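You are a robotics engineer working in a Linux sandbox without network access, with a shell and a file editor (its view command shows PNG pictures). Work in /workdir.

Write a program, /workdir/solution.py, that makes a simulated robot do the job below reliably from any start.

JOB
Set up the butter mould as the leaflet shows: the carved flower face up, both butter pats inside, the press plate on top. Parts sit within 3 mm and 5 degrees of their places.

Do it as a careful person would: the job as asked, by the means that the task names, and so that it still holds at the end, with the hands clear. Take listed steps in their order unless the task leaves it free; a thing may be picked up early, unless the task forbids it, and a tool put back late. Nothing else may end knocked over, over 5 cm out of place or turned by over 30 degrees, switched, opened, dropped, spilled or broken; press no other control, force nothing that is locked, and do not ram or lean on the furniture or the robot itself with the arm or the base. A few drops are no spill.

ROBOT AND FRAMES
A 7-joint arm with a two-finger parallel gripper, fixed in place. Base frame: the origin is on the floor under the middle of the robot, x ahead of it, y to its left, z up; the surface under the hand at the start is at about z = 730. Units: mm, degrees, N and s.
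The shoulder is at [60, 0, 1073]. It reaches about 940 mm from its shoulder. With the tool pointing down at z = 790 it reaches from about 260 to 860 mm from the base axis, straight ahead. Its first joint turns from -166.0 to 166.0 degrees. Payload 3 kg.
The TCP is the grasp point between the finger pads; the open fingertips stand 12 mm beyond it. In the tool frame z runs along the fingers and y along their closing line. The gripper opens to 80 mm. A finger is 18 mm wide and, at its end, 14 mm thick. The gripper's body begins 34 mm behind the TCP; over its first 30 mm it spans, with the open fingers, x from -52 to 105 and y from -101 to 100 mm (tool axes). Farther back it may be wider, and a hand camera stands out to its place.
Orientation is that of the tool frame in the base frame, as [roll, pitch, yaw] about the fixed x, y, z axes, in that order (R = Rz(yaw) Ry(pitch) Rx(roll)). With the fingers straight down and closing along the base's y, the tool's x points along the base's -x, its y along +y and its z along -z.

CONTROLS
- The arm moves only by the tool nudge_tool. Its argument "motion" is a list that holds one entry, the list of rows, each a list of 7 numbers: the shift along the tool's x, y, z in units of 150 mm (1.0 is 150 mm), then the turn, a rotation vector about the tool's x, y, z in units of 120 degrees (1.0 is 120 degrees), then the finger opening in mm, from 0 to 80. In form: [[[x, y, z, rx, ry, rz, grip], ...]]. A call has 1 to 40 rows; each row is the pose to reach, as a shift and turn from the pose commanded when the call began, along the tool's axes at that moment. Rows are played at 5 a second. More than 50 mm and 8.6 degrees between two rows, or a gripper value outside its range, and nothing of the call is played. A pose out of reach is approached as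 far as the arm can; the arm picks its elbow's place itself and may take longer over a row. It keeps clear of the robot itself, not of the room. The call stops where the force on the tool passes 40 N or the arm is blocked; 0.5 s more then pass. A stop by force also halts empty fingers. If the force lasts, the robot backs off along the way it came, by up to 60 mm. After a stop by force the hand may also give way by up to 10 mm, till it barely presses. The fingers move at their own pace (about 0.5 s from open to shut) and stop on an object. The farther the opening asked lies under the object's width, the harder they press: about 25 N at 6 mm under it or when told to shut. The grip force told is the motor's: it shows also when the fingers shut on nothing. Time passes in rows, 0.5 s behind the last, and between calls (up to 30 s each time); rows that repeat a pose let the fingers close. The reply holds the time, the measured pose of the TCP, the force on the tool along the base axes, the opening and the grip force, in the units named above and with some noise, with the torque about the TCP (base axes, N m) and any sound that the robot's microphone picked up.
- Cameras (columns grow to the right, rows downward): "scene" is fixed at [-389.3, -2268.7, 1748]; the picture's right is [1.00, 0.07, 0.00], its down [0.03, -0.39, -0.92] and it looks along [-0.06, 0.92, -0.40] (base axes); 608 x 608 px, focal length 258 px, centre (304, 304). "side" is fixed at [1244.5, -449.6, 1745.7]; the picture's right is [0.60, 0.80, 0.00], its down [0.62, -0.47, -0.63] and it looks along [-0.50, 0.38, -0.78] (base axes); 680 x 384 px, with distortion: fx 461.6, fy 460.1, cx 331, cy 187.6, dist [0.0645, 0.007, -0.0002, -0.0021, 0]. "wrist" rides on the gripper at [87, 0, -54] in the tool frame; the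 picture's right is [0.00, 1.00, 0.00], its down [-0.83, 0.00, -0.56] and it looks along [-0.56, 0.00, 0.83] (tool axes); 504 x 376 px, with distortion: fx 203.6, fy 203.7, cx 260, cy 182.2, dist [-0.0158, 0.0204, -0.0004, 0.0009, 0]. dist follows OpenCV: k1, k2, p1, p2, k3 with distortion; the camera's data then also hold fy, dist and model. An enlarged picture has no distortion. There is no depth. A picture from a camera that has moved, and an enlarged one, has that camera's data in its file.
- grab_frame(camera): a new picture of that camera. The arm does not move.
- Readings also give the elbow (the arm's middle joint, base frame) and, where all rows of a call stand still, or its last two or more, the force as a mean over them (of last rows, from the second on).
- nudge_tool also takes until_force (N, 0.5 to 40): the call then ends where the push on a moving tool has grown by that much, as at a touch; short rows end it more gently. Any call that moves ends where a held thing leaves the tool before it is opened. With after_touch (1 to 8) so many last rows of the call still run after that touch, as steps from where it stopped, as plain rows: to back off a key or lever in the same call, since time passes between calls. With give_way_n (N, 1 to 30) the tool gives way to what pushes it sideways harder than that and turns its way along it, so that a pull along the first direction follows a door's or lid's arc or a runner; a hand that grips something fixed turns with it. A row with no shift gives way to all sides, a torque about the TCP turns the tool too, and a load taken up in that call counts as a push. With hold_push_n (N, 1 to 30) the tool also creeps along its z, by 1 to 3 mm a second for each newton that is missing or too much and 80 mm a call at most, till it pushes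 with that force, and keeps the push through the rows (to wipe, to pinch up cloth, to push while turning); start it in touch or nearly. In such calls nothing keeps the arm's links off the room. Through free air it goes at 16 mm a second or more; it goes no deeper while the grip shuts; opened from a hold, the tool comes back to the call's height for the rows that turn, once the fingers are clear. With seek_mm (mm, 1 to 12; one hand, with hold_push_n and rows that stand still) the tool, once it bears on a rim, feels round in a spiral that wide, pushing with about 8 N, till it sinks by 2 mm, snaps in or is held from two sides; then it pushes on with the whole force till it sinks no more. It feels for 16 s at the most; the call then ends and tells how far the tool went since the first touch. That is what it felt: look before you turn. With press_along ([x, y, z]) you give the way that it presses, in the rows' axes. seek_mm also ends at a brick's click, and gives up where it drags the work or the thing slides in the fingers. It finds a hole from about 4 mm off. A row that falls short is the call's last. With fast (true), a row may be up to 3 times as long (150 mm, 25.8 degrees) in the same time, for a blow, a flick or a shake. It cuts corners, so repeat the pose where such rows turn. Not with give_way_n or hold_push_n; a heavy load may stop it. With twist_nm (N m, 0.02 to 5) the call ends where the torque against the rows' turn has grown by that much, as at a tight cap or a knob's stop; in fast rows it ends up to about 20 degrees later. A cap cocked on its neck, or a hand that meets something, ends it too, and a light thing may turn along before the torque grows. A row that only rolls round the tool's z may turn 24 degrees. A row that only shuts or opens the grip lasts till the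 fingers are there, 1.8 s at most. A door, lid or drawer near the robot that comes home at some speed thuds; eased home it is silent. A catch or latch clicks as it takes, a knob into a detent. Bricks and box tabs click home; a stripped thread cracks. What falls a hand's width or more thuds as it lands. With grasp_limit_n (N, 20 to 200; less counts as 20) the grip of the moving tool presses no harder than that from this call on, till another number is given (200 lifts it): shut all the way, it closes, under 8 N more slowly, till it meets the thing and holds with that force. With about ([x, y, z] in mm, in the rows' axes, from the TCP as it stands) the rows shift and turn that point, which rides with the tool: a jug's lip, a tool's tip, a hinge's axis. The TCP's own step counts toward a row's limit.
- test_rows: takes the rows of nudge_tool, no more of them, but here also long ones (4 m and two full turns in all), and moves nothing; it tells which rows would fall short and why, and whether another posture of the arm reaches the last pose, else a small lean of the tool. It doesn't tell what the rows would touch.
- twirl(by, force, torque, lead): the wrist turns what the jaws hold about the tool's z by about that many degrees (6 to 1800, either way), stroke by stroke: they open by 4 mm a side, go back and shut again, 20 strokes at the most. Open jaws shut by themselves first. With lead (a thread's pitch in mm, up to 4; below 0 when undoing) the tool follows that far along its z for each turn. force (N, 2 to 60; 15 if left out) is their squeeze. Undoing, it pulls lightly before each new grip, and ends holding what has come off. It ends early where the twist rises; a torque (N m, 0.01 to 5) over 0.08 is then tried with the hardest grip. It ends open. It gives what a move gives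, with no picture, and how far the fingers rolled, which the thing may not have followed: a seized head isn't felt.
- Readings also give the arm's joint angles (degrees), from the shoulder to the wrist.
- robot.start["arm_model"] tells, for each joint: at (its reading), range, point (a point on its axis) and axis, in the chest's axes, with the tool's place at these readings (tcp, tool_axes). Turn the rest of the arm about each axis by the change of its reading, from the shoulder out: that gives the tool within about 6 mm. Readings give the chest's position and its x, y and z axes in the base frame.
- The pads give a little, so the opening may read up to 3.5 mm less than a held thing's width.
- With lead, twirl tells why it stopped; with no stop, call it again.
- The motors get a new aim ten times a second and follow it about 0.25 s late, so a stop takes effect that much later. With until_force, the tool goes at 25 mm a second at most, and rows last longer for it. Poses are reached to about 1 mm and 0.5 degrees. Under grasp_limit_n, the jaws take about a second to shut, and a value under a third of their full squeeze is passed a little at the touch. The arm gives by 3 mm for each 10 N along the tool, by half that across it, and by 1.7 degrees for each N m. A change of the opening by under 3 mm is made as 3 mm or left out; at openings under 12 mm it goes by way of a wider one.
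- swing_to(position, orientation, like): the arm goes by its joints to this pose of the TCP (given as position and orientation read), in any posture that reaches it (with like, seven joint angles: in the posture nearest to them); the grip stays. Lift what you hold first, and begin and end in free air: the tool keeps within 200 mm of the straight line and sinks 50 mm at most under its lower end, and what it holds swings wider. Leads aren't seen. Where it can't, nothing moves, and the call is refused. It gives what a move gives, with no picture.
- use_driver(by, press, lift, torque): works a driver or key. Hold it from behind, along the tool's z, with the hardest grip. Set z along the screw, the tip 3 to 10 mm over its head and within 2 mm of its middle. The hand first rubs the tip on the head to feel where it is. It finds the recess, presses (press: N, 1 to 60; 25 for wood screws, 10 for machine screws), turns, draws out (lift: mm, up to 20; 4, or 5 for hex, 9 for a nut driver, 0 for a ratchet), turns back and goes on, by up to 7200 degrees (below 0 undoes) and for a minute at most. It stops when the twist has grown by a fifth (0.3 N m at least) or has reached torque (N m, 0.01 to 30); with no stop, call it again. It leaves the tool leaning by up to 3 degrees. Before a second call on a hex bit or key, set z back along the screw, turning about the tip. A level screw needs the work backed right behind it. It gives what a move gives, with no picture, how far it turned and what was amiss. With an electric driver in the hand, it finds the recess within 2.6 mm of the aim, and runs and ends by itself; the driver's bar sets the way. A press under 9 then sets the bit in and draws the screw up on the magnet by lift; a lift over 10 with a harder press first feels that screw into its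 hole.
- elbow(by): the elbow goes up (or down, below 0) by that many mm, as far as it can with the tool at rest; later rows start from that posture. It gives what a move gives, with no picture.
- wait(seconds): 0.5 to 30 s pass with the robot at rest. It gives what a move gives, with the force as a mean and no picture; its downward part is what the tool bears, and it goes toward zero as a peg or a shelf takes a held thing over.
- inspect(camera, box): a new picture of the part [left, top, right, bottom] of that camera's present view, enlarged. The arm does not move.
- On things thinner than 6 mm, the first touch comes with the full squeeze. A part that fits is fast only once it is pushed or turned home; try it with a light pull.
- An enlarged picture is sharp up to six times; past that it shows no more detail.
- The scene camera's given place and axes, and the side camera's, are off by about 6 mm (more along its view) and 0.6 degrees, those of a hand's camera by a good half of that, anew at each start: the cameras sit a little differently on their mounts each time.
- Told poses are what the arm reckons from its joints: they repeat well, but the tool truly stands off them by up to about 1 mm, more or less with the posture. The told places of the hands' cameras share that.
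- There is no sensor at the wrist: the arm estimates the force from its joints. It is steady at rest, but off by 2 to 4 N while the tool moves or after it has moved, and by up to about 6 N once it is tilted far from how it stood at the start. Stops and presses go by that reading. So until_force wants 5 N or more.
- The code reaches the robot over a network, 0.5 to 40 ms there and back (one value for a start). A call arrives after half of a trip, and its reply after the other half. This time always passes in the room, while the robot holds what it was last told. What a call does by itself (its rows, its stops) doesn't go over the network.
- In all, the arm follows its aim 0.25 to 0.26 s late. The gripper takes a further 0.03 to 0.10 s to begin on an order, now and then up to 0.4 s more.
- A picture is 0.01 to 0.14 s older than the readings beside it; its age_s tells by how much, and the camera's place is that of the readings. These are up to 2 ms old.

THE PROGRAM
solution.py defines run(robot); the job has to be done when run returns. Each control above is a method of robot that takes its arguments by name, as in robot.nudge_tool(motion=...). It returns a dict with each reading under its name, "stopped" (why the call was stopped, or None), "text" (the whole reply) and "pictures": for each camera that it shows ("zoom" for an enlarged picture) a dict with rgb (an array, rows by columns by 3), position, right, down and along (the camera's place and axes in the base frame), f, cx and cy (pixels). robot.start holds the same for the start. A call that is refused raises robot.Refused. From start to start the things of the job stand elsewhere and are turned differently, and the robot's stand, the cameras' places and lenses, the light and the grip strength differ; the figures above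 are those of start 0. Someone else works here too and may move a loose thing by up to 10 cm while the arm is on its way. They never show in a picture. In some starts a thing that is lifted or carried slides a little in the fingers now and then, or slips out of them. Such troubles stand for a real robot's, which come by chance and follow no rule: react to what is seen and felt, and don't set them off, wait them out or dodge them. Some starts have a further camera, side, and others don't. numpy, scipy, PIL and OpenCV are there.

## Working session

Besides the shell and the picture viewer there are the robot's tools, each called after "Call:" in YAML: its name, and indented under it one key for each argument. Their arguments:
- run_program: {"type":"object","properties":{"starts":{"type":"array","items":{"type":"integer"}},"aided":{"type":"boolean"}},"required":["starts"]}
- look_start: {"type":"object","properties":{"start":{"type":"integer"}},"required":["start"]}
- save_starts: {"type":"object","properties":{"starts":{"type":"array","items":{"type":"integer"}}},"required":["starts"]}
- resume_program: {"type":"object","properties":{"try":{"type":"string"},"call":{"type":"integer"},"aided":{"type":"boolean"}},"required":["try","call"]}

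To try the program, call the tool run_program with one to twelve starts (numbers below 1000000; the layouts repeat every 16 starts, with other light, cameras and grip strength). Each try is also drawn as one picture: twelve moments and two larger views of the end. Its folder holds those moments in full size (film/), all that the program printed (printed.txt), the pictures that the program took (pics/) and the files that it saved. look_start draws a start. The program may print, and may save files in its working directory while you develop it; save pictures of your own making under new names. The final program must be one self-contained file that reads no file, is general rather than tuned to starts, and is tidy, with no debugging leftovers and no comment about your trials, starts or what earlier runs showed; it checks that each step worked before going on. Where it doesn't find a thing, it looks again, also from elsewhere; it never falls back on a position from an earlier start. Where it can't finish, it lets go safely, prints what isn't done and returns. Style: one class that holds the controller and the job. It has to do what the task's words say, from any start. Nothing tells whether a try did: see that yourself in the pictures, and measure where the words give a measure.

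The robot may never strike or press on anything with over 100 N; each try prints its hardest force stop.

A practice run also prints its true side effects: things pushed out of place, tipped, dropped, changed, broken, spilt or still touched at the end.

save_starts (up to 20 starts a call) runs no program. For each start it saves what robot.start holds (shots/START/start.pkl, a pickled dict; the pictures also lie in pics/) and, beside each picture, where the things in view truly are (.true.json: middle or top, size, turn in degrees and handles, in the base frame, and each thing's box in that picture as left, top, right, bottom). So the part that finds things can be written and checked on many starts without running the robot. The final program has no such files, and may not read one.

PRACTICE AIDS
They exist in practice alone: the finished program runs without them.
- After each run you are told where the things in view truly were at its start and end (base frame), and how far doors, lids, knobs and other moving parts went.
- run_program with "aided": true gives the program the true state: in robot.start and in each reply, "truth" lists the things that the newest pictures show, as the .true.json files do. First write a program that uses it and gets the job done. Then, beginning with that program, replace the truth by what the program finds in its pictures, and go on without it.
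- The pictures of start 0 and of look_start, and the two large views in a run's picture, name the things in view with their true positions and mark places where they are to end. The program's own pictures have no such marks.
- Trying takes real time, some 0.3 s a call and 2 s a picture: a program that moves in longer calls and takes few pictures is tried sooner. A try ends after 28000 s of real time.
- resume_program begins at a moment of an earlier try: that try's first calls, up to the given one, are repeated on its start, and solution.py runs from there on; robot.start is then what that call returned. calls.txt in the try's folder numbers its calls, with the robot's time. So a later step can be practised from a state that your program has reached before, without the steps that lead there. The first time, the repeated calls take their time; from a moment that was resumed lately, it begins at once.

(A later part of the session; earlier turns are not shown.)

```bash
cd /workdir && sed -n 85,178p src/fit.py
```

```text
    return Record(view=view, pixels=project(view, points), normal=sign * normal, slope=slope, scale=scale,
                  weight=np.select([lit & rim, lit, rim], [1.0, 0.7, 0.5], 0.25)[keep])


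def outlines(views, shape, place, frame, bodies):
    lines = [outline(view, shape, place, frame, bodies) for view in views]
    return [line for line in lines if len(line.pixels) > 2]


def edge_strength(line, reach):
    """The colour step at each whole-pixel offset up to reach along an outline's normals, and its peaks."""
    offsets = np.arange(-reach - 1, reach + 2.0)[None, :, None] * line.normal[:, None]
    aside = line.normal[:, None, ::-1] * [-1, 1]
    limit = np.array(line.view.image.shape[1::-1]) - 1
    colours = sum(sample(line.view.image, np.clip(line.pixels[:, None] + offsets + k * aside, 0, limit))
                  for k in (-2, 0, 2)) / 3
    level = gaussian_filter1d(colours, 6, axis=1)[:, 1:-1] + 20
    strength = np.linalg.norm((colours[:, 2:] - colours[:, :-2]) / level, axis=-1) / 2
    peak = strength >= maximum_filter1d(strength, 3, axis=1)
    peak[:, [0, -1]] = False
    return strength, peak * strength ** 2 / (strength ** 2 + 0.02 ** 2)


def search(views, shape, place, frame, spread, bodies, rounds=(3000, 1200, 600, 600, 400, 400)):
    """Tries many steps of the given spread; returns the pose whose edges meet the most, and its score."""
    random = np.random.default_rng(0)
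    lines = outlines(views, shape, place, frame, bodies)
    if not lines:
        return place, 0.0
    slope = np.vstack([line.slope for line in lines]).astype(np.float32)
    scale = np.median(np.concatenate([line.scale for line in lines]))
    weight = np.concatenate([line.weight for line in lines])
    reach = int(np.clip(3 * np.linalg.norm(slope * spread, axis=1).max(), 6, 90))
    peaks = np.vstack([edge_strength(line, reach)[1] for line in lines])
    peaks = np.pad(peaks - 0.5 * gaussian_filter1d(peaks, 4 * scale, axis=1), ((0, 0), (1, 1)))
    mean, cover = np.zeros(6), np.diag(np.square(spread))
    for count in rounds:
        width = np.sqrt(np.median((slope @ cover * slope).sum(1)))
        blur = max(0.3 * width, 0.4 * scale, 1.0)
        field = np.minimum(gaussian_filter1d(peaks, blur, axis=1) * blur * 2.5, 1.0)
        steps = random.multivariate_normal(mean, cover, count)
        index = np.clip(np.rint(steps.astype(np.float32) @ slope.T).astype(int) + reach + 1, 0, 2 * reach + 2)
        met = field[np.arange(len(slope)), index] @ weight / (weight.sum() + 4)
        score = met - 0.004 * ((steps / spread) ** 2).sum(1)
        best = steps[np.argsort(-score)[:25]]
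        mean, cover = best[:8].mean(0), np.cov(best.T) + 0.1 * cover
    return frame @ from_step(best[0]) @ inverse(frame) @ place, score.max()


def refine(views, shape, place, expected, frame, spread, bodies):
    """Draws the shape onto the nearest edges, held to the expected pose by the given spread.

    Returns a body, with the share of its outline that lies on edges, the mean distance that is left
    to them and the fit's information matrix.
    """
    support, error, points, information = 0.0, 1.0, 0, np.zeros((6, 6))
    hold = 1 / np.square(spread)
    for window in (1.5, 1.0, 0.7, 0.6):
        information, pull, hits = np.zeros((6, 6)), np.zeros(6), []
        for line in outlines(views, shape, place, frame, bodies):
            width = np.maximum(window * line.scale, 1.2)
            reach = int(2 * width.max() + 2)
            strength, peaks = edge_strength(line, reach)
            offsets = np.arange(-reach, reach + 1)
            choice = peaks * np.sqrt(strength) * np.exp(-0.5 * (offsets / width[:, None]) ** 2)
            rows, at = np.arange(len(choice)), choice.argmax(1).clip(1, 2 * reach - 1)
            before, here, after = (strength[rows, at + k] for k in (-1, 0, 1))
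            curve = np.minimum(2 * (before + after - 2 * here), -1e-6)
            offset = offsets[at] + np.clip((before - after) / curve, -0.5, 0.5)
            weight = line.weight * peaks[rows, at] / (1 + (offset / width) ** 2) ** 2 / (0.36 * (1 + line.scale ** 2))
            information += line.slope.T @ (line.slope * weight[:, None])
            pull += line.slope.T @ (weight * offset)
            hits.append([peaks[rows, at] * (np.abs(offset) < 1.3 * width), line.weight,
                         np.minimum(np.abs(offset) / line.scale, 1), line.weight * line.scale * peaks[rows, at] + 1e-9])
        if not hits:
            break
        hit, counts, miss, sharpness = np.hstack(hits)
        support, error, points = np.average(hit, weights=counts), np.average(miss, weights=sharpness), len(hit)
        strayed = to_step(inverse(frame) @ place @ inverse(expected) @ frame)
        step = np.linalg.solve(information + np.diag(hold), pull - hold * strayed)
        place = frame @ from_step(step) @ inverse(frame) @ place
    return Record(shape=shape, pose=place, support=support, error=error, points=points, information=information)


def fit(views, shape, expected, spread, bodies, frame=None):
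    """Finds a shape near its expected pose. The spread tells how far off that may be, along and
    about the axes of the frame, which is the shape's own at its middle if none is given."""
    frame = expected @ pose(shape.middle) if frame is None else frame
    spread = np.array(spread, float)
    places = [search(views, shape, expected, frame, spread, bodies)[0]]
    if spread.max() > 3:
        narrow = np.minimum(spread, np.maximum(spread / 4, 1))
        places = [search(views, shape, place, frame, narrow, bodies)[0] for place in (*places, expected)]
    fits = [refine(views, shape, place, expected, frame, spread, bodies) for place in places]
```

```bash
cd /workdir && cat src/plan.py
```

```text
# ---------------------------------------------------------------- the arm's reach

DOWN = np.diag([-1.0, 1.0, -1.0])
UPPER_ARM, FOREARM, FOREARM_KINK, WRIST_OFFSET, FLANGE = 326.6, 392.8, 12.1, 88.0, 207.0
FULL_STRETCH, ROLL_RANGE = 711.0, (-200.0, 114.0)


def posture(tools, shoulder):
    """How the arm stands for tool poses, with its elbow up.

    Gives the distance from shoulder to wrist, the sines of the wrist's bend in the arm's plane and out of it,
    the last joint's angle, and coordinates to move by: position, tilt, and a yaw that never jumps.
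    """
    axis = tools[..., :3, 2]
    wrist = hub = tools[..., :3, 3] - FLANGE * axis - shoulder
    for _ in range(4):
        stretch, ahead = np.sqrt(dot(wrist, wrist)), unit(wrist * [1, 1, 0])
        corner = np.arccos(np.clip((FOREARM ** 2 + stretch ** 2 - UPPER_ARM ** 2) / (2 * FOREARM * stretch), -1, 1))
        climb = np.arcsin(wrist[..., 2:] / stretch) - corner - np.radians(FOREARM_KINK)
        hinge, left = np.cross(np.cos(climb) * ahead + np.sin(climb) * UP, axis), np.cross(UP, ahead)
        bend = dot(hinge, left)
        outward = unit(np.cross(axis, hinge + np.maximum(0.15 - bend, 0) * left))
        wrist = hub - WRIST_OFFSET * outward
    roll = wrap(heading((-outward[..., None, :] @ tools[..., :3, :3])[..., 0, :] * [1, -1, 0]) + 45) - 45
    tilt = unit(np.cross(-UP, axis)) * np.degrees(np.arccos(np.clip(-axis[..., 2:], -1, 1)))
    front = heading(Rotation.from_rotvec(-tilt, degrees=True).apply(-tools[..., :3, 0]))
    yaw = heading(hub) - roll
    coordinates = np.concatenate([tools[..., :3, 3], tilt, (yaw + wrap(front - yaw))[..., None]], -1)
    return Record(coordinates=coordinates, roll=roll, stretch=np.linalg.norm(wrist, axis=-1), bend=bend[..., 0],
                  skew=np.abs(dot(axis, left))[..., 0])


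def strain(tools, shoulder):
    """A cost that grows near the arm's limits and is infinite past them."""
    arm = posture(tools, shoulder)
    spare = np.array([(arm.roll - ROLL_RANGE[0]) / 30, (ROLL_RANGE[1] - arm.roll) / 30,
                      (FULL_STRETCH - arm.stretch) / 15, (arm.stretch - 230) / 50,
                      (arm.bend + np.maximum(0.3 - 3 * arm.skew, -0.1)) / 0.25])
    return np.where(spare.min(0) < 0, np.inf, 1.3 * np.maximum(1 - spare, 0).sum(0) + np.abs(arm.roll) / 300)


def route(start, end, shoulder, stride):
    """Poses from one to another, at most a stride and a few degrees apart."""
    first, last = (posture(tool, shoulder).coordinates for tool in (start, end))
    way = last - first
    angle = np.linalg.norm(way[3:6]) + abs(way[6])
    count = int(np.ceil(max(np.linalg.norm(way[:3]) / stride, angle / min(stride / 4, 8), 1)))
    return [from_step(at[:6]) @ turn("z", at[6]) @ pose(rotation=DOWN) for at in np.linspace(first, last, count + 1)[1:]]


# ---------------------------------------------------------------- free space

MAP_CORNER, MAP_SIZE = np.array([-700, -520]), (1400, 1000)


def height_map(board, bodies):
    """The height of the highest thing over each square mm on and round the work board."""
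    heights = np.full(MAP_SIZE, -BOARD_THICKNESS, np.float32)
    for body in bodies:
        corners = carry(inverse(board), corners_of(body))[:, :2] - MAP_CORNER
        low, high = (np.clip(np.rint(end), 0, MAP_SIZE).astype(int) for end in (corners.min(0), corners.max(0) + 1))
        to_body, above = inverse(body.pose) @ board, 500
        starts = carry(to_body, lattice(*map(np.arange, low + MAP_CORNER, high + MAP_CORNER), [above]))
        enter, leave = ray_spans(starts.astype(np.float32), -to_body[:3, 2].astype(np.float32),
                                 body.shape.boxes.astype(np.float32))
        patch = heights[low[0]:high[0], low[1]:high[1]]
        np.maximum(patch, np.where(enter < leave, above - enter, -np.inf).max(1).reshape(patch.shape), out=patch)
    return Record(board=board, heights=heights)


def widened(ground, margin):
    """A height map in which everything is wider by a margin."""
    disc = cv2.getStructuringElement(cv2.MORPH_ELLIPSE if margin < 10 else cv2.MORPH_RECT, (2 * margin + 1,) * 2)
    return Record(board=ground.board, heights=cv2.dilate(ground.heights, disc))


def headroom(ground, frames, points):
    """For each frame, the least height over the ground of the points that ride with it."""
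    frames = (inverse(ground.board) @ frames).astype(np.float32)
    placed = frames[..., :3, :3] @ points.T.astype(np.float32) + frames[..., :3, 3:]
    x, y = (np.clip(np.rint(placed[..., k, :]) - MAP_CORNER[k], 0, MAP_SIZE[k] - 1).astype(int) for k in (0, 1))
    return (placed[..., 2, :] - ground.heights[x, y]).min(-1)


@lru_cache(maxsize=100)
def hand_points(gap, lens):
    """Points on the hand's outside, closer together on its lower end."""
    boxes = hand_boxes(gap, lens)
    fine, coarse = surface(boxes, 9)[0], surface(boxes, 25)[0]
    return np.vstack([fine[fine[:, 2] > -60], coarse[coarse[:, 2] <= -60]])


def free_spots(ground, near, shoulder, count):
    """Some level, empty places on the work board or before it, the handiest first."""
    places = lattice(range(-330, 400, 30), range(-290, 60, 20))
    x, y = (places - MAP_CORNER).astype(int).T
    patches = [ground.heights[i - 45:i + 45, j - 45:j + 45] for i, j in zip(x, y)]
    places = carry(ground.board, np.c_[places, ground.heights[x, y]])
    crowding = widened(ground, 90).heights[x, y] + widened(ground, 160).heights[x, y]
    reach = np.linalg.norm((places - shoulder)[:, :2], axis=1)
    spots = []
    for at in np.argsort(np.linalg.norm(places - near, axis=1) + 3 * np.abs(reach - 500) + 2 * crowding):
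        if len(spots) < count and np.ptp(patches[at]) < 1 and all(np.linalg.norm(places[at] - spot) > 90 for spot in spots):
            spots.append(places[at])
    return spots


# ---------------------------------------------------------------- grips

# The ways to hold each part: the closing line, the width there, and the middle of that width.
HOLDS = {
    "flower": [(Y, 54, 0), (Z, 14, 7)],
    "side": [(Y, 12, 0), (Z, 76, 38)],
    "end": [(X, 10, 0), (Y, 65, 0), (Z, 66, 33)],
    "clamp": [(X, 16, 0), (Y, 12, 47), (Y, 12, -47), (Z, 28, 38)],
    "pat": [(Y, 50, 0), (X, 49, 0), (Z, 42, 21)],
    "press": [(turn("z", angle)[:3, 0], 32, 0) for angle in range(0, 180, 30)],
}
HALF_WAY = {"flower": "y", "side": "y", "clamp": "x"}
PAD = lattice(np.linspace(-7.5, 7.5, 6), [0], np.linspace(-5, 10.5, 9))


@lru_cache(maxsize=None)
def grips_for(kind, hold, up):
    """Tool poses in a part's frame for one of its holds, coming from about the given side, and their costs."""
    shape, (closing, width, middle), up = SHAPES[kind], HOLDS[kind][hold], np.array(up)
    across, top = np.cross(closing, up), (shape.bounds @ up).max()
    if kind == "press":
        places = (KNOB_HEIGHT - 1) * Z + np.outer([0, 3, -3], np.cross(closing, Z))
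    else:
        sideways = np.arange(0, np.ptp(shape.bounds @ across) / 2 - 4, 7)
        places = middle * closing + shape.middle @ across * across + lattice(
            np.r_[-sideways[:0:-1], sideways], top + np.r_[7.5, 6.5, 5.5, 4.5:-12:-1.5, -12:-38:-5]) @ [across, up]
    pitches = np.arange(-60, 61, 7.5)
    turns = Rotation.from_rotvec(pitches[:, None] * closing, degrees=True).as_matrix()
    grips = np.tile(np.eye(4), (len(places), len(pitches), 2, 1, 1))
    grips[..., :3, :3] = turns[:, None] @ [np.c_[-s * across, s * closing, -up] for s in BOTH]
    grips[..., :3, 3] = places[:, None, None]
    grips = grips.reshape(-1, 4, 4)
    if kind == "press":
        return grips, np.linalg.norm(grips[:, :2, 3], axis=1)
    pads = (grips[:, :3, :3] @ PAD.T + grips[:, :3, 3:]).transpose(0, 2, 1)
    core = shape.bounds + np.array([[1], [-1]]) * min(shape.bevel, 3) * (1 - np.abs(closing))
    faces = [pads + s * (width / 2 - 0.5) * closing for s in BOTH]
    cover = np.min([(inside(face, shape.boxes) & inside(face, core[None])).mean(1) for face in faces], axis=0)
    cost = 4 * (1 - cover) + np.abs(top - grips[:, :3, 3] @ up - 22) / 40
    enough = cover > (0.27 if up[2] > 0 else 0.11)
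    return grips[enough], cost[enough]


def effort(tools, middle, shoulder):
    """The cost of tool poses for holding a part with the given middle: the arm's strain, the tilt and the lever."""
    tilt = np.degrees(np.arccos(np.clip(-tools[..., 2, 2], -1, 1)))
    lever = np.linalg.norm((tools[..., :3, 3] - middle)[..., :2], axis=-1)
    arm = np.maximum(strain(tools, shoulder), strain(shift(z=70) @ tools, shoulder))
    return np.where(tilt > 62, np.inf, arm + tilt / 36 + (tilt / 50) ** 4 + lever / 50)


def with_margins(ground, least=2):
    return widened(ground, least), widened(ground, 7)


def way_out(closing):
    """The most upward direction square to a closing line."""
    return unit(UP - closing[2] * closing)


def own_ground(part, closing):
    """The height map of a part alone, as fingers meet it that come in square to one of its closing lines."""
    closing = part.pose[:3, :3] @ closing
    away = way_out(closing)
    return height_map(pose(middle_of(part) - 300 * away, np.c_[closing, np.cross(away, closing), away]), [part])


def room_for(tools, grounds, gaps, lens):
    """For each tool pose the best of some finger openings, widest first, and a cost for want of room."""
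    costs = []
    for gap, price in zip(gaps, (0, 0.3, 1.2)):
        hand = hand_points(gap, lens)
        free = np.all([headroom(narrow, tools, hand) > 1.2 for narrow, _ in grounds], axis=0)
        tight = np.any([headroom(wide, tools, hand[hand[:, 2] < -10]) < 5 for _, wide in grounds], axis=0)
        costs.append(np.where(free, price, np.inf) + tight)
    return np.array(gaps)[np.argmin(costs, axis=0)], np.min(costs, axis=0)


def best_placing(shape, grips, costs, width, targets, grounds, shoulder, lens):
    """The cheapest pair of one of some grips and one of some poses to set a part down in."""
    best = Record(cost=np.inf)
    for target in targets:
        totals = costs + effort(target @ grips, carry(target, shape.middle), shoulder)
        some = np.flatnonzero(totals < best.cost)
        if len(some):
            gaps, extra = room_for(target @ grips[some], [grounds], np.minimum([width + 12, width + 7], 80), lens)
            at = (totals[some] + extra).argmin()
            if totals[some[at]] + extra[at] < best.cost:
                best = Record(cost=totals[some[at]] + extra[at], choice=some[at], target=target, release=gaps[at])
    return best


def plan_transfer(part, targets, ground, shoulder, lens, failed_tools=()):
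    """The best way to take a part from where it is to one of some target poses; None if there is none.

    The ground is the height map without the part. A board in a rack may be made to lean.
    Tool poses like those that have failed before cost more.
    """
    best, ground, up = Record(cost=np.inf), with_margins(ground), upward_axis(part.pose)
    for (hold, (closing, width, _)), lean in product(enumerate(HOLDS[part.kind]), (0, 3, -3, 5, -5, 7, -7)):
        fitting = [target for target in targets if abs(closing @ target[2, :3]) < 0.5]
        if abs(closing @ part.pose[2, :3]) > 0.8 or not fitting or abs(lean) > (best.cost if part.racked else 0):
            continue
        top = upward_axis(part.pose * np.r_[1 - np.abs(closing), 1]) if part.kind != "press" else Z
        sides = {tuple(side) for side in (top, *map(upward_axis, fitting)) if side @ top > -0.5}
        grips, costs = map(np.concatenate, zip(*(grips_for(part.kind, hold, side) for side in sides)))
        tools = part.pose @ from_step(np.r_[0, 0, 0, lean * np.cross(closing, up)]) @ grips
        costs = costs + abs(lean) + effort(tools, middle_of(part), shoulder)
        for failed in failed_tools:
            costs += 4 * np.exp(-(np.square((tools - failed)[:, :3] / (0.4, 0.4, 0.4, 20)).sum((1, 2))))
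        order, grounds = np.argsort(costs), [ground, with_margins(own_ground(part, closing), 1)]
        for batch in np.array_split(order, len(order) // 300 + 1):
            if not costs[batch[0]] < best.cost:
                break
            gaps = np.minimum(width + 2.4 * abs(lean) + np.r_[24, 14, 8], 80)
            gaps, extra = room_for(tools[batch], grounds, gaps, lens)
            plan = best_placing(part.shape, grips[batch], costs[batch] + extra, width, fitting, ground, shoulder, lens)
            if plan.cost < best.cost:
                best, at = plan, batch[plan.choice]
                best.grip, best.tool, best.width, best.opening = grips[at], tools[at], width, gaps[plan.choice]
    return best if np.isfinite(best.cost) else None


def spare_places(part, stances, ground, shoulder, count=5):
    """Poses in which a part could stand on a few free spots."""
    level = pose(rotation=ground.board[:3, :3])
    spots = free_spots(ground, middle_of(part), shoulder, count)
    places = np.array([resting(part.shape, level @ turn("z", yaw) @ stance, spot)
                       for spot, stance, yaw in product(spots, stances, range(0, 360, 45))]).reshape(-1, 4, 4)
    return places[headroom(widened(ground, 15), places, part.shape.skin) > -1]


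def with_alike(kind, places):
    return [place @ turned for place, turned in product(places, alike(kind))]


def next_stances(part):
    """The stances that bring a part one step nearer to upright: on its end, if it can't be righted at once."""
    on_end = [turn(HALF_WAY[part.kind], angle) for angle in (90, -90) if part.kind in HALF_WAY]
    if on_end and not upright(part) and not upward_axis(on_end[0]) @ upward_axis(part.pose):
        return on_end
    return [np.eye(4)]


def handy_places(part, stances, ground, shoulder, lens):
    """Spare places for a part; if it is not upright there, only those from which it is easy to take further."""
    places, costs = spare_places(part, stances, ground, shoulder, 2), []
    for place in places:
        there = Record(kind=part.kind, shape=part.shape, pose=place, racked=False)
        if upright(there):
            return with_alike(part.kind, spare_places(part, stances, ground, shoulder))
        targets = with_alike(part.kind, spare_places(there, next_stances(there), ground, shoulder, 1))
        plan = plan_transfer(there, targets, ground, shoulder, lens)
        costs.append(plan.cost if plan else np.inf)
    return with_alike(part.kind, places[np.array(costs) < min(costs, default=0) + 1.5])


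def steps_into_the_open(top, height, length, ground, shoulder, lens):
    """Level steps, the shortest first, after which the hand has room to grip a flat part with the given top."""
    steps = lattice(range(-240, 241, 20), range(-240, 241, 20), [0], [0], [0], range(-90, 91, 30))
    steps = steps[np.argsort(np.linalg.norm(steps * [1, 1, 0, 0, 0, 3], axis=1))[1:]]
    centre = pose(top[:3, 3])
    ends = centre @ np.array([from_step(step) for step in steps]) @ inverse(centre) @ top
    grips = np.vstack([ends @ turn("z", 90) @ shift(0.15 * s * length, 0, min(height - 15, 0)) for s in BOTH])
    roomy = headroom(widened(ground, 12), grips, hand_points(80, lens)) > 0
    return steps[(roomy & (posture(grips, shoulder).stretch < FULL_STRETCH - 15)).reshape(2, -1).any(0)]


def plan_slide(part, ground, shoulder, lens, target=None):
    """How to slide a flat part with the fingertips on its top; None if there is no way.

    It goes to a target, or else into the open; a leaning part sinks flat as it goes.
    The ground is the height map without it.
    """
    sizes, middle = np.ptp(part.shape.bounds, axis=0), middle_of(part)
    up = upward_axis(part.pose / np.r_[sizes ** 0.25, 1])
    height, (width, length) = sizes @ np.abs(up), np.sort(sizes[up == 0])
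    if height > width + 2 or part.kind == "press":
        return None
    flat = shift(z=corners_of(part)[:, 2].min() + height / 2 - middle[2]) @ levelled(part.pose, middle, up)
    along, centre, opening = np.eye(3)[(sizes * (up == 0)).argmax()], pose(middle), np.clip(length - 56, 0, 70)
    top = flat @ pose(part.shape.middle + height / 2 * up, np.c_[np.cross(up, along), along, -up])
    tools = np.array([top @ turn("z", yaw) @ turn("y", pitch) @ shift(9 * np.sign(pitch), 0, -12)
                      for pitch, yaw in product((0, 15, -15), (0, 180))])
    tools = tools[np.argsort(effort(tools, middle, shoulder))]
    skin, hand, grounds = carry(part.pose, part.shape.skin), hand_points(opening, lens), with_margins(ground)
    lifts = -headroom(height_map(ground.board, [part]), tools, hand)
    if target is None:
        steps = steps_into_the_open(top, height, length, ground, shoulder, lens)
    else:
        steps = [to_step(inverse(centre) @ target @ inverse(flat) @ centre) * [1, 1, 0, 0, 0, 1]]
    for step in steps:
        distance = np.linalg.norm(step[:2])
        shares = np.linspace(0, 1, int(max(distance / (3 if lifts.min() > 5 else 8), abs(step[5]) / 4)) + 2)
        moves = centre @ np.array([from_step(step * share) for share in shares]) @ inverse(centre)
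        if target is None and headroom(grounds[0], moves[2:], skin).min(initial=0) < -4:
            continue
        for way, lift in zip(moves @ tools[:, None], lifts):
            room = headroom(grounds[target is None], way, hand) + lift * np.maximum(1 - shares * distance / 40, 0)
            if np.isfinite(strain(way, shoulder)).all() and room.min() > 2:
                return Record(way=shift(z=lift) @ way, sinking=lift, opening=opening, places=moves @ flat)
    return None
```

```bash
cd /workdir && sed -n 1,400p src/job.py
```

```text
# ---------------------------------------------------------------- the job

# The leaflet's steps, each with its seats in the mould's frame.
STEPS = {
    "flower": [shift(z=30)],
    "side": [shift(0, 34, 20) @ turn("z", 180), shift(0, -34, 20)],
    "end": [shift(59.5 * s, 0, 30) for s in BOTH],
    "clamp": [shift(84 * s, 0, 60) for s in BOTH],
    "pat": [shift(26.5 * s, 0, 44) for s in BOTH],
    "press": [shift(z=86)],
}
NAMES = {"flower": "flower plate", "side": "side board", "end": "end board", "clamp": "clamp",
         "pat": "butter pat", "press": "press plate"}
COVERED_BY = {"flower": "side", "side": "clamp", "end": "press", "pat": "press"}

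# How far a part may seem to be from its seat, in mm and degrees. Slots hold all but the last two in place.
# Each further check of a part allows a little more, lest noise in the measuring undo what is good.
TOLERANCE = {**dict.fromkeys(STEPS, (3.2, 4.2)), "pat": (2.0, 3.6), "press": (1.9, 3.6)}
SLACK = (0.0, 0.2, 0.4, 0.6, 0.7)

# How each part finds its way in: the sway along and across the mould, then stations over the seat as (along,
# across, height, tilt about x, tilt about y). A tilted part enters with one end, which then guides the other.
ENTRIES = {
    "flower": ((1.2, 1.2), [(0, 0, 9, 0, 0), (0, 0, 3, 0, 0)]),
    "side": ((0, 1.2), [(-3, -2.5, 21, 0, 3), (-3, 0, 17.5, 0, 3), (-3, 0, 11.5, 0, 3), (1.5, 0, 10, 0, 3),
                        (1.5, 0, 6.5, 0, 0), (0, 0, 5.5, 0, 0)]),
    "end": ((1.5, 0), [(0, -1.5, 73, -6, 0), (0, -1.5, 66, -6, 0), (0, 1.2, 65, -6, 0), (0, 1.2, 60, -2, 0),
                       (0, 0, 57, 0, 0)]),
    "clamp": ((1.5, 0), [(0, 1, 42, -5, 0), (0, 1, 24, -5, 0), (0, -1, 23, -5, 0), (0, -1, 18, 0, 0),
                         (0, 0, 15, 0, 0), (0, 0, 8, 0, 0)]),
    "pat": ((0, 0), [(0, 0, 57, 0, 0), (0, 0, 48, 0, 0)]),
    "press": ((1.5, 1.2), [(0, 0, 14, 0, 0), (0, 0, 4, 0, 0)]),
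}
PAT_FALL = 26.0
RACK_SLOTS = {"side": [shift(-255, y, 2) for y in (27, 83)], "end": [shift(x, -75, 2) for x in (-262, -318)]}

# The middles of the zones that are looked at, in the work board's frame: along the board, and on the table before it.
CENTRE = (0, -35, 25)
ZONES = [(x, y, 25) for y in (-35, -240) for x in (0, -270, 270)]

# A fit is beyond doubt if this share of its outline lies on edges.
PLAIN = 0.78

FIRM_SQUEEZE, SOFT_SQUEEZE = 8.0, 3.0
FIRM_PUSH, SOFT_PUSH = 8.0, 5.0
TOUCH, PATIENCE = 7.0, 20


def step_of(part):
    return list(STEPS).index(part.kind)


def way_in(kind, attempt):
    """A part's poses in its seat's frame from above the rim to just inside, with a sway that dies out.

    Later attempts sway wider and lead with the other end in turn.
    """
    sway, stations = (np.array(values, float) for values in ENTRIES[kind])
    if attempt % 2:
        stations *= (1, -1, 1, -1, 1) if stations[:, 3].any() else (-1, 1, 1, 1, -1)
    star = np.array([(0, 0), (1, 1), (0, 0), (-1, -1), (0, 0), (1, -1), (0, 0), (-1, 1)]) * min(1 + attempt / 4, 1.8)
    top, bottom = stations[[0, -1], 2]
    heights = np.arange(top, bottom, -0.25 if sway.any() else -5)
    steps = np.array([np.interp(-heights, -stations[:, 2], column) for column in stations.T]).T
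    steps[:, :2] += np.resize(star, (len(heights), 2)) * sway * np.minimum((heights - bottom) / 2.5, 1)[:, None]
    return [*(from_step(np.r_[step, 0]) for step in steps), shift(z=bottom)]


class ButterMould:
    """Holds what is known of the work place, moves the arm and does the job.

    A step that goes wrong raises RuntimeError; the job then takes stock and goes on from what it sees.
    """

    def __init__(self, robot):
        self.robot, start = robot, robot.start
        self.read(start)
        self.aim, self.opening = self.tool, 80.0
        picture = start["pictures"]["wrist"]
        self.optics = Record(f=picture["f"], centre=np.array([picture["cx"], picture["cy"]]),
                             size=np.array(picture["rgb"].shape[1::-1]))
        self.mount, self.mount_error = inverse(self.tool) @ camera_pose(picture), np.eye(4)
        self.lens = tuple(self.mount[:3, 3])
        self.shoulder = start["chest position"] + start["arm_model"]["point"][0] @ np.array(start["chest axes"])
        self.sole_tint = np.zeros(3, np.float32)
        self.board = self.leaflet = self.sole = self.held = self.grip = self.width = self.way_back = None
        self.parts, self.last_seen, self.earlier, self.failed_tools = [], {}, {}, []
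        self.random = np.random.default_rng(0)

    # ------------------------------------------------------------ moving

    def read(self, reply):
        self.tool = pose(reply["position"], Rotation.from_euler("xyz", reply["orientation"], degrees=True).as_matrix())
        self.gap, self.swivel = reply["finger_gap"], reply["joint angles"][2]

    def play(self, path, **limits):
        """Plays a short path in one call. Returns whether a touch ended it."""
        rows = [[*(to_step(inverse(self.aim) @ at) / ([150] * 3 + [120] * 3)).tolist(), float(self.opening)]
                for at in path]
        reply = self.robot.nudge_tool(motion=[rows + rows[-1:]], **limits)
        self.read(reply)
        distance, angle = apart(path[-1], self.tool)
        trust = 1 if reply["stopped"] or distance > 2.5 or angle > 1.5 else 0.3
        self.aim = path[-1] @ from_step(trust * to_step(inverse(path[-1]) @ self.tool))
        empty = self.gap < self.opening + 1 and reply["grasp_force"] < 2
        if self.held and (empty or "left the tool" in str(reply["stopped"])):
            part, self.held = self.held, None
            self.lose(part, "slipped out of the fingers")
        if reply["stopped"] and "until_force" not in limits:
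            raise RuntimeError(f"the arm was stopped: {reply['stopped']}")
        if not reply["stopped"] and "hold_push_n" not in limits and (distance > 10 or angle > 4):
            raise RuntimeError("the arm fell short of a pose")
        return bool(reply["stopped"])

    def move(self, *targets, stride=35.0, **limits):
        """Goes straight from pose to pose. Returns whether a touch ended the way."""
        path = []
        for start, end in zip([self.aim, *targets], targets):
            path += route(start, end, self.shoulder, stride)
        return any(self.play(path[at:at + 20], **limits) for at in range(0, len(path), 20))

    def feel(self, *targets, force=TOUCH):
        """Moves slowly until a touch. Returns whether there was one."""
        return self.move(*targets, stride=6, until_force=force)

    def land(self, goal):
        """Goes down to a pose at which a touch is due, and gently on a little past it."""
        if not self.feel(shift(z=min(5, self.aim[2, 3] - goal[2, 3])) @ goal):
            self.move(goal, shift(z=-4) @ goal, stride=1.5, until_force=TOUCH)

    def rise(self, height, stride=6):
        self.move(shift(z=height) @ self.aim, stride=stride)

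    def set_opening(self, opening):
        self.opening = opening
        self.play([self.aim] * 4)

    def cross(self, target):
        """Goes over everything in the way to a pose, or to a safe height above it."""
        points = hand_points(round(max(self.gap, self.opening)), self.lens)
        if self.held:
            points = np.vstack([points, carry(self.grip, self.held.shape.skin)])
        way = np.array([self.aim, *route(self.aim, target, self.shoulder, 12)])
        ground = widened(self.ground(self.held), 20)
        np.maximum(ground.heights, 54, out=ground.heights)
        safe = (way[:, 2, 3] - headroom(ground, way, points)).max() + (18 if self.held else 30)
        start, end = (shift(z=max(safe - at[2, 3], 0)) @ at for at in (self.aim, target))
        self.move(start, end, stride=25 if self.held else 40)
        if abs(self.swivel) > 20:
            self.read(self.robot.elbow(by=150))

    def travel(self, target):
        """Goes over everything in the way, and slowly down to a pose."""
        self.cross(target)
        if self.aim[2, 3] > target[2, 3] + 1.5 and self.feel(target):
            raise RuntimeError("something was in the way")

    # ------------------------------------------------------------ what is known

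    def bodies(self, *left_out):
        """Everything known to stand on the table."""
        known = [self.board, self.leaflet, self.sole, *self.parts]
        return [body for body in known if body and not any(body is other for other in left_out)]

    def ground(self, *left_out):
        return height_map(self.board.pose, self.bodies(*left_out))

    def seated(self, *kinds):
        return [part for part in self.parts if part.seat is not None and part.kind in kinds]

    def loose(self, *kinds):
        return [part for part in self.parts if part.seat is None and part.kind in kinds]

    def open_seats(self, kind):
        return [seat for seat in range(len(STEPS[kind])) if all(part.seat != seat for part in self.seated(kind))]

    def on_mould(self, part):
        points = carry(inverse(self.sole.pose) @ part.pose, part.shape.skin)
        return inside(points, box(-105, 105, -58, 58, 20, 300)[None]).any()

    def lacking(self):
        return [kind for kind, seats in STEPS.items() if sum(part.kind == kind for part in self.parts) < len(seats)]

    def forget(self, part):
        self.parts = [other for other in self.parts if other is not part]
        self.last_seen[part.kind] = part.pose

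    def lose(self, part, how):
        self.forget(part)
        raise RuntimeError(f"the {NAMES[part.kind]} {how}")

    def seat_pose(self, part, seat):
        """A seat's pose, turned the way that is nearest to how a part lies."""
        quarters = own_turns(part.kind, NEARLY_SAME[part.kind] if part.kind in NEARLY_SQUARE else [])
        places = [self.sole.pose @ STEPS[part.kind][seat] @ half @ quarter
                  for half, quarter in product(alike(part.kind), quarters)]
        return min(places, key=lambda place: apart(place, part.pose)[1])

    def misfit(self, part, seat):
        """How far a part is from a seat, in mm and degrees. Height counts less, as views from above tell it less well."""
        place = self.seat_pose(part, seat)
        way = middle_of(part) - carry(place, part.shape.middle)
        return np.array([np.linalg.norm(way * (1, 1, 0.6)), apart(place, part.pose)[1]])

    def note_seat(self, part):
        """Counts a part as seated if it lies within the tolerance of a seat that is open to it."""
        slack, part.seat = SLACK[min(part.checks, len(SLACK) - 1)], None
        for seat in self.open_seats(part.kind):
            if (self.misfit(part, seat) - slack <= TOLERANCE[part.kind]).all():
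                part.seat, part.pose = seat, self.seat_pose(part, seat)

    # ------------------------------------------------------------ seeing

    def view_of(self, picture):
        """A wrist picture made ready for fitting."""
        rgb, told = picture["rgb"].astype(np.float32), camera_pose(picture)
        red, green, blue = np.log(cv2.GaussianBlur(rgb, (0, 0), 1.2) + 4).transpose(2, 0, 1)
        hand = hand_boxes(self.gap, self.lens)[:-1] + [[-1.0], [1.0]]
        return Record(told=told, camera=told @ self.mount_error, f=picture["f"],
                      centre=np.array([picture["cx"], picture["cy"]]) - 0.5, image=cv2.GaussianBlur(rgb, (0, 0), 0.9),
                      tints=np.dstack([red + blue - 2 * green, blue - red, green]) - self.sole_tint,
                      hand=Record(pose=self.tool, shape=Record(boxes=hand, bounds=bounds_of(hand))))

    def look(self, *bodies, points=()):
        """A view from where the hand is, enlarged to hold just the given bodies and points."""
        points, size = [*points, *(corner for body in bodies for corner in corners_of(body))], self.optics.size
        middle, half = size / 2, size / 2
        if points:
            self.optics.camera = self.tool @ self.mount @ self.mount_error
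            pixels = np.clip(project(self.optics, points), 0, size)
            half = size / 2 * np.clip(((np.ptp(pixels, axis=0) + 40) / size).max(), 0.25, 1)
            middle = np.clip((pixels.min(0) + pixels.max(0)) / 2, half, size - half)
        frame = np.rint(np.r_[middle - half, middle + half]).astype(int).tolist()
        return self.view_of(self.robot.inspect(camera="wrist", box=frame)["pictures"]["zoom"])

    def face(self, point, roll, distance, slant, pitch=0):
        """Brings the camera to look at a point, from a side given by the last joint's angle."""
        yaw = turn("z", heading(point - self.shoulder) - roll)
        sight = carry(yaw @ turn("y", -slant), -UP)
        tool = pose(point - distance * sight) @ yaw @ pose(rotation=DOWN) @ turn("y", pitch) @ inverse(pose(self.lens))
        ground, points = widened(self.ground(), 25), hand_points(80, self.lens)
        np.maximum(ground.heights, 80, out=ground.heights)
        for _ in range(60):
            stretch = posture(tool, self.shoulder).stretch
            if not 260 < stretch < FULL_STRETCH - 25:
                tool = pose(np.sign(400 - stretch) * 10 * unit((tool[:3, 3] - self.shoulder) * [1, 1, 0])) @ tool
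            elif headroom(ground, tool, points) < 30:
                tool = shift(z=10) @ tool
        self.opening = 80.0
        self.cross(tool)
        self.move(tool)

    def find_mould(self):
        """Finds the work board and the sole, and with the sole the camera's true place on the hand."""
        for bearing in (None, 0, 45, -45, 0):
            if bearing is None:
                view = self.view_of(self.robot.start["pictures"]["wrist"])
            else:
                height = TABLE_HEIGHT + 380
                self.move(shift(z=height - self.aim[2, 3]) @ self.aim, turn("z", bearing) @ pose((400, 0, height), DOWN))
                view = self.look()
            board, match = find_work_board(view)
            if match < 0.08:
                continue
            self.board = Record(shape=WORK_BOARD, pose=board)
            self.leaflet = Record(shape=LEAFLET_ZONE, pose=board @ LEAFLET_PLACE)
            self.face(board[:3, 3], 0, 400, 25)
            views = [self.look()]
            board = find_work_board(views[0])[0]
            sole = fit(views, SOLE, board @ shift(y=-10), (15, 15, 3, 0.5, 0.5, 3), [])
            if sole.support < 0.6:
                sole = find_shifted(views, SOLE, board, [])
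            if sole.support < 0.6:
                continue
            for roll, slant, pitch in ((0, 45, -20), (80, 50, -25), (70, 10, 15), (-90, 50, -25), (-90, 0, 25), (-175, 15, 0)):
                self.face(carry(sole.pose, 30 * UP), roll, 260, slant, pitch)
                views.append(self.look(sole))
            result = calibrate(views[1:], sole.pose)
            if result:
                self.mount_error, sole.pose = result
                for view in views:
                    view.camera = view.told @ self.mount_error
                board = shift(z=sole.pose[2, 3] - board[2, 3]) @ board
                self.sole, self.board = sole, fit(views, WORK_BOARD, board, (8, 8, 0.05, 0.01, 0.01, 2), [sole])
                self.sole_tint = np.median(np.vstack(upward_tints(views, sole, [])), axis=0)
                return views
        raise RuntimeError("the mould's sole was not found")

    def find_leaflet(self, views):
        """Narrows the room kept for the leaflet to where it stands, if the views show that."""
        guesses = [self.board.pose @ shift(x) for x in range(-80, 121, 40)]
        fits = [fit(views, LEAFLET, guess @ LEAFLET_PLACE, (15, 8, 0.5, 0.3, 0.3, 2), self.bodies(self.leaflet),
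                    guess @ pose(LEAFLET_PLACE[:3, 3])) for guess in guesses]
        found = max(fits, key=lambda found: found.support)
        if found.support > 0.75 and found.points > 100:
            self.leaflet = found

    def see_mould(self, views, far=False):
        """Follows the sole, and all that sits on it, to where the views show it. Returns whether they do."""
        mould, back = [self.sole, *self.seated(*STEPS)], inverse(self.sole.pose)
        shape = joined([body.shape for body in mould], [back @ body.pose for body in mould])
        others = self.bodies(*mould)
        flat = self.board.pose @ from_step(to_step(inverse(self.board.pose) @ self.sole.pose) * [1, 1, 0, 0, 0, 1])
        for spread in ((1, 1, 0.5, 0.1, 0.1, 0.4), (6, 6, 0.5, 0.1, 0.1, 3)):
            found = fit(views, shape, flat, spread, others, flat)
            if found.support > 0.7:
                break
        if far and found.support < 0.65:
            found = find_shifted(views, shape, flat, others)
        if found.support < 0.6:
            return False
        for body in mould:
            body.pose = found.pose @ back @ body.pose
        for view in views if len(views) > 1 else []:
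            seen = fit([view], shape, found.pose, (1, 1, 1, 0.2, 0.2, 0.2), others)
            if seen.support > 0.7:
                view.camera = found.pose @ inverse(seen.pose) @ view.camera
        return True

    def level(self, part, views):
        """Lays a part's pose flat on what it stands on, if the views agree with that."""
        flat = levelled(part.pose, middle_of(part))
        foot = corners_of(Record(shape=part.shape, pose=flat))[:, 2].min() - self.board.pose[2, 3]
        lack = min((height - foot for height in ((2,) if part.racked else (-BOARD_THICKNESS, 0, 30, 44))), key=abs)
        if apart(flat, part.pose)[1] < 4.5 and abs(lack) < 4:
            spread = (2, 2, 0.3, 0.2, 0.2, 2) if part.racked else (2, 2, 0.03, 0.03, 0.03, 2)
            found = fit(views, part.shape, shift(z=lack) @ flat, spread, self.bodies(part), pose(middle_of(part)))
            if found.support > part.support - (0.25 if lack > 0 else 0.1):
                part.pose = found.pose

    def confirm(self, part, views, spread):
        """Fits a known part anew. Returns whether it is still there, or None if the views don't show it."""
        others = self.bodies(part)
        found = fit_part(part.kind, views, part.pose, spread, others)
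        if found.points < 20:
            return None
        plain = found.support > PLAIN and found.points > 60
        if found.support < 0.6 or not plain and colour_match(part.kind, views, found, others) < 0.25:
            return False
        if part.kind == "flower" and not carving_agrees(views, found, others):
            return False
        part.pose, part.support = found.pose, found.support
        return True

    def find_racked(self, kind, views):
        """A board of a kind that stands in a slot of its rack and is not yet known; None if there is none."""
        slots = [self.board.pose @ slot for slot in RACK_SLOTS.get(kind, [])]
        slots = [slot for slot in slots if all(apart(slot, part.pose)[0] > 20 for part in self.parts)]
        found = identify(kind, views, slots, (5, 5, 1, 1.5, 1.5, 2), self.bodies())
        if found and kind == "end" and abs(found.pose[2, 2]) < 0.5:
            found.pose = found.pose @ own_turns(kind, NEARLY_SAME[kind])[1]
        return found

    def find_loose(self, kind, views, fallen):
        """The best fit of one more part of a kind, upright or if asked also fallen; None if there is none."""
        bodies, groups = self.bodies(), []
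        for view in views:
            add_depth(view, bodies)
        if kind not in RACK_SLOTS:
            maps = [evidence(kind, view, None) for view in views]
            groups += silhouettes(SHAPES[kind], views, maps, self.board.pose, False, self.random)
        if fallen:
            maps = [evidence(kind, view, view.earlier) for view in views]
            groups += silhouettes(SHAPES[kind], views, maps, self.board.pose, True, self.random)
            groups.append([self.sole.pose @ STEPS[kind][seat] for seat in self.open_seats(kind)])
            if kind in self.last_seen:
                groups.append([self.last_seen[kind]])
        finds = [identify(kind, views, guesses, (6, 6, 5, 5, 5, 6), bodies) for guesses in groups]
        return max(filter(None, finds), key=lambda found: found.score, default=None)

    def discover(self, scans, fallen=True, least_support=0.0):
        """Looks in the views of some zones for the parts that are lacking, if asked also for fallen ones."""
        views = [*chain(*scans.values())]
        for kind in ("side", "end", "pat", "clamp", "flower", "press"):
            while kind in self.lacking():
                racked = self.find_racked(kind, views)
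                found = racked or self.find_loose(kind, views, fallen)
                if not found or found.support < least_support:
                    break
                vars(found).update(kind=kind, racked=found is racked, seat=None, aside=False, checks=0)
                self.parts.append(found)
                self.level(found, views)
                self.note_seat(found)

    def scan(self, zone):
        """Wide views of a zone from three sides. In the centre, an enlarged view of the mould follows each."""
        views, square = [], carry(self.board.pose, zone + lattice((-200, 200), (-200, 200), [0]))
        for roll in (70, -15, -110):
            self.face(square.mean(0), roll, 340, 20)
            views.append(self.look(points=square))
            if zone == CENTRE:
                views.append(self.look(self.sole, *filter(self.on_mould, self.parts)))
        for view, earlier in zip_longest(views, self.earlier.get(zone, [])):
            view.earlier = earlier
        return views

    def remember(self, scans):
        """Keeps the views of some zones to tell later what has changed there, provided that all they show is known."""
        if not self.lacking():
```

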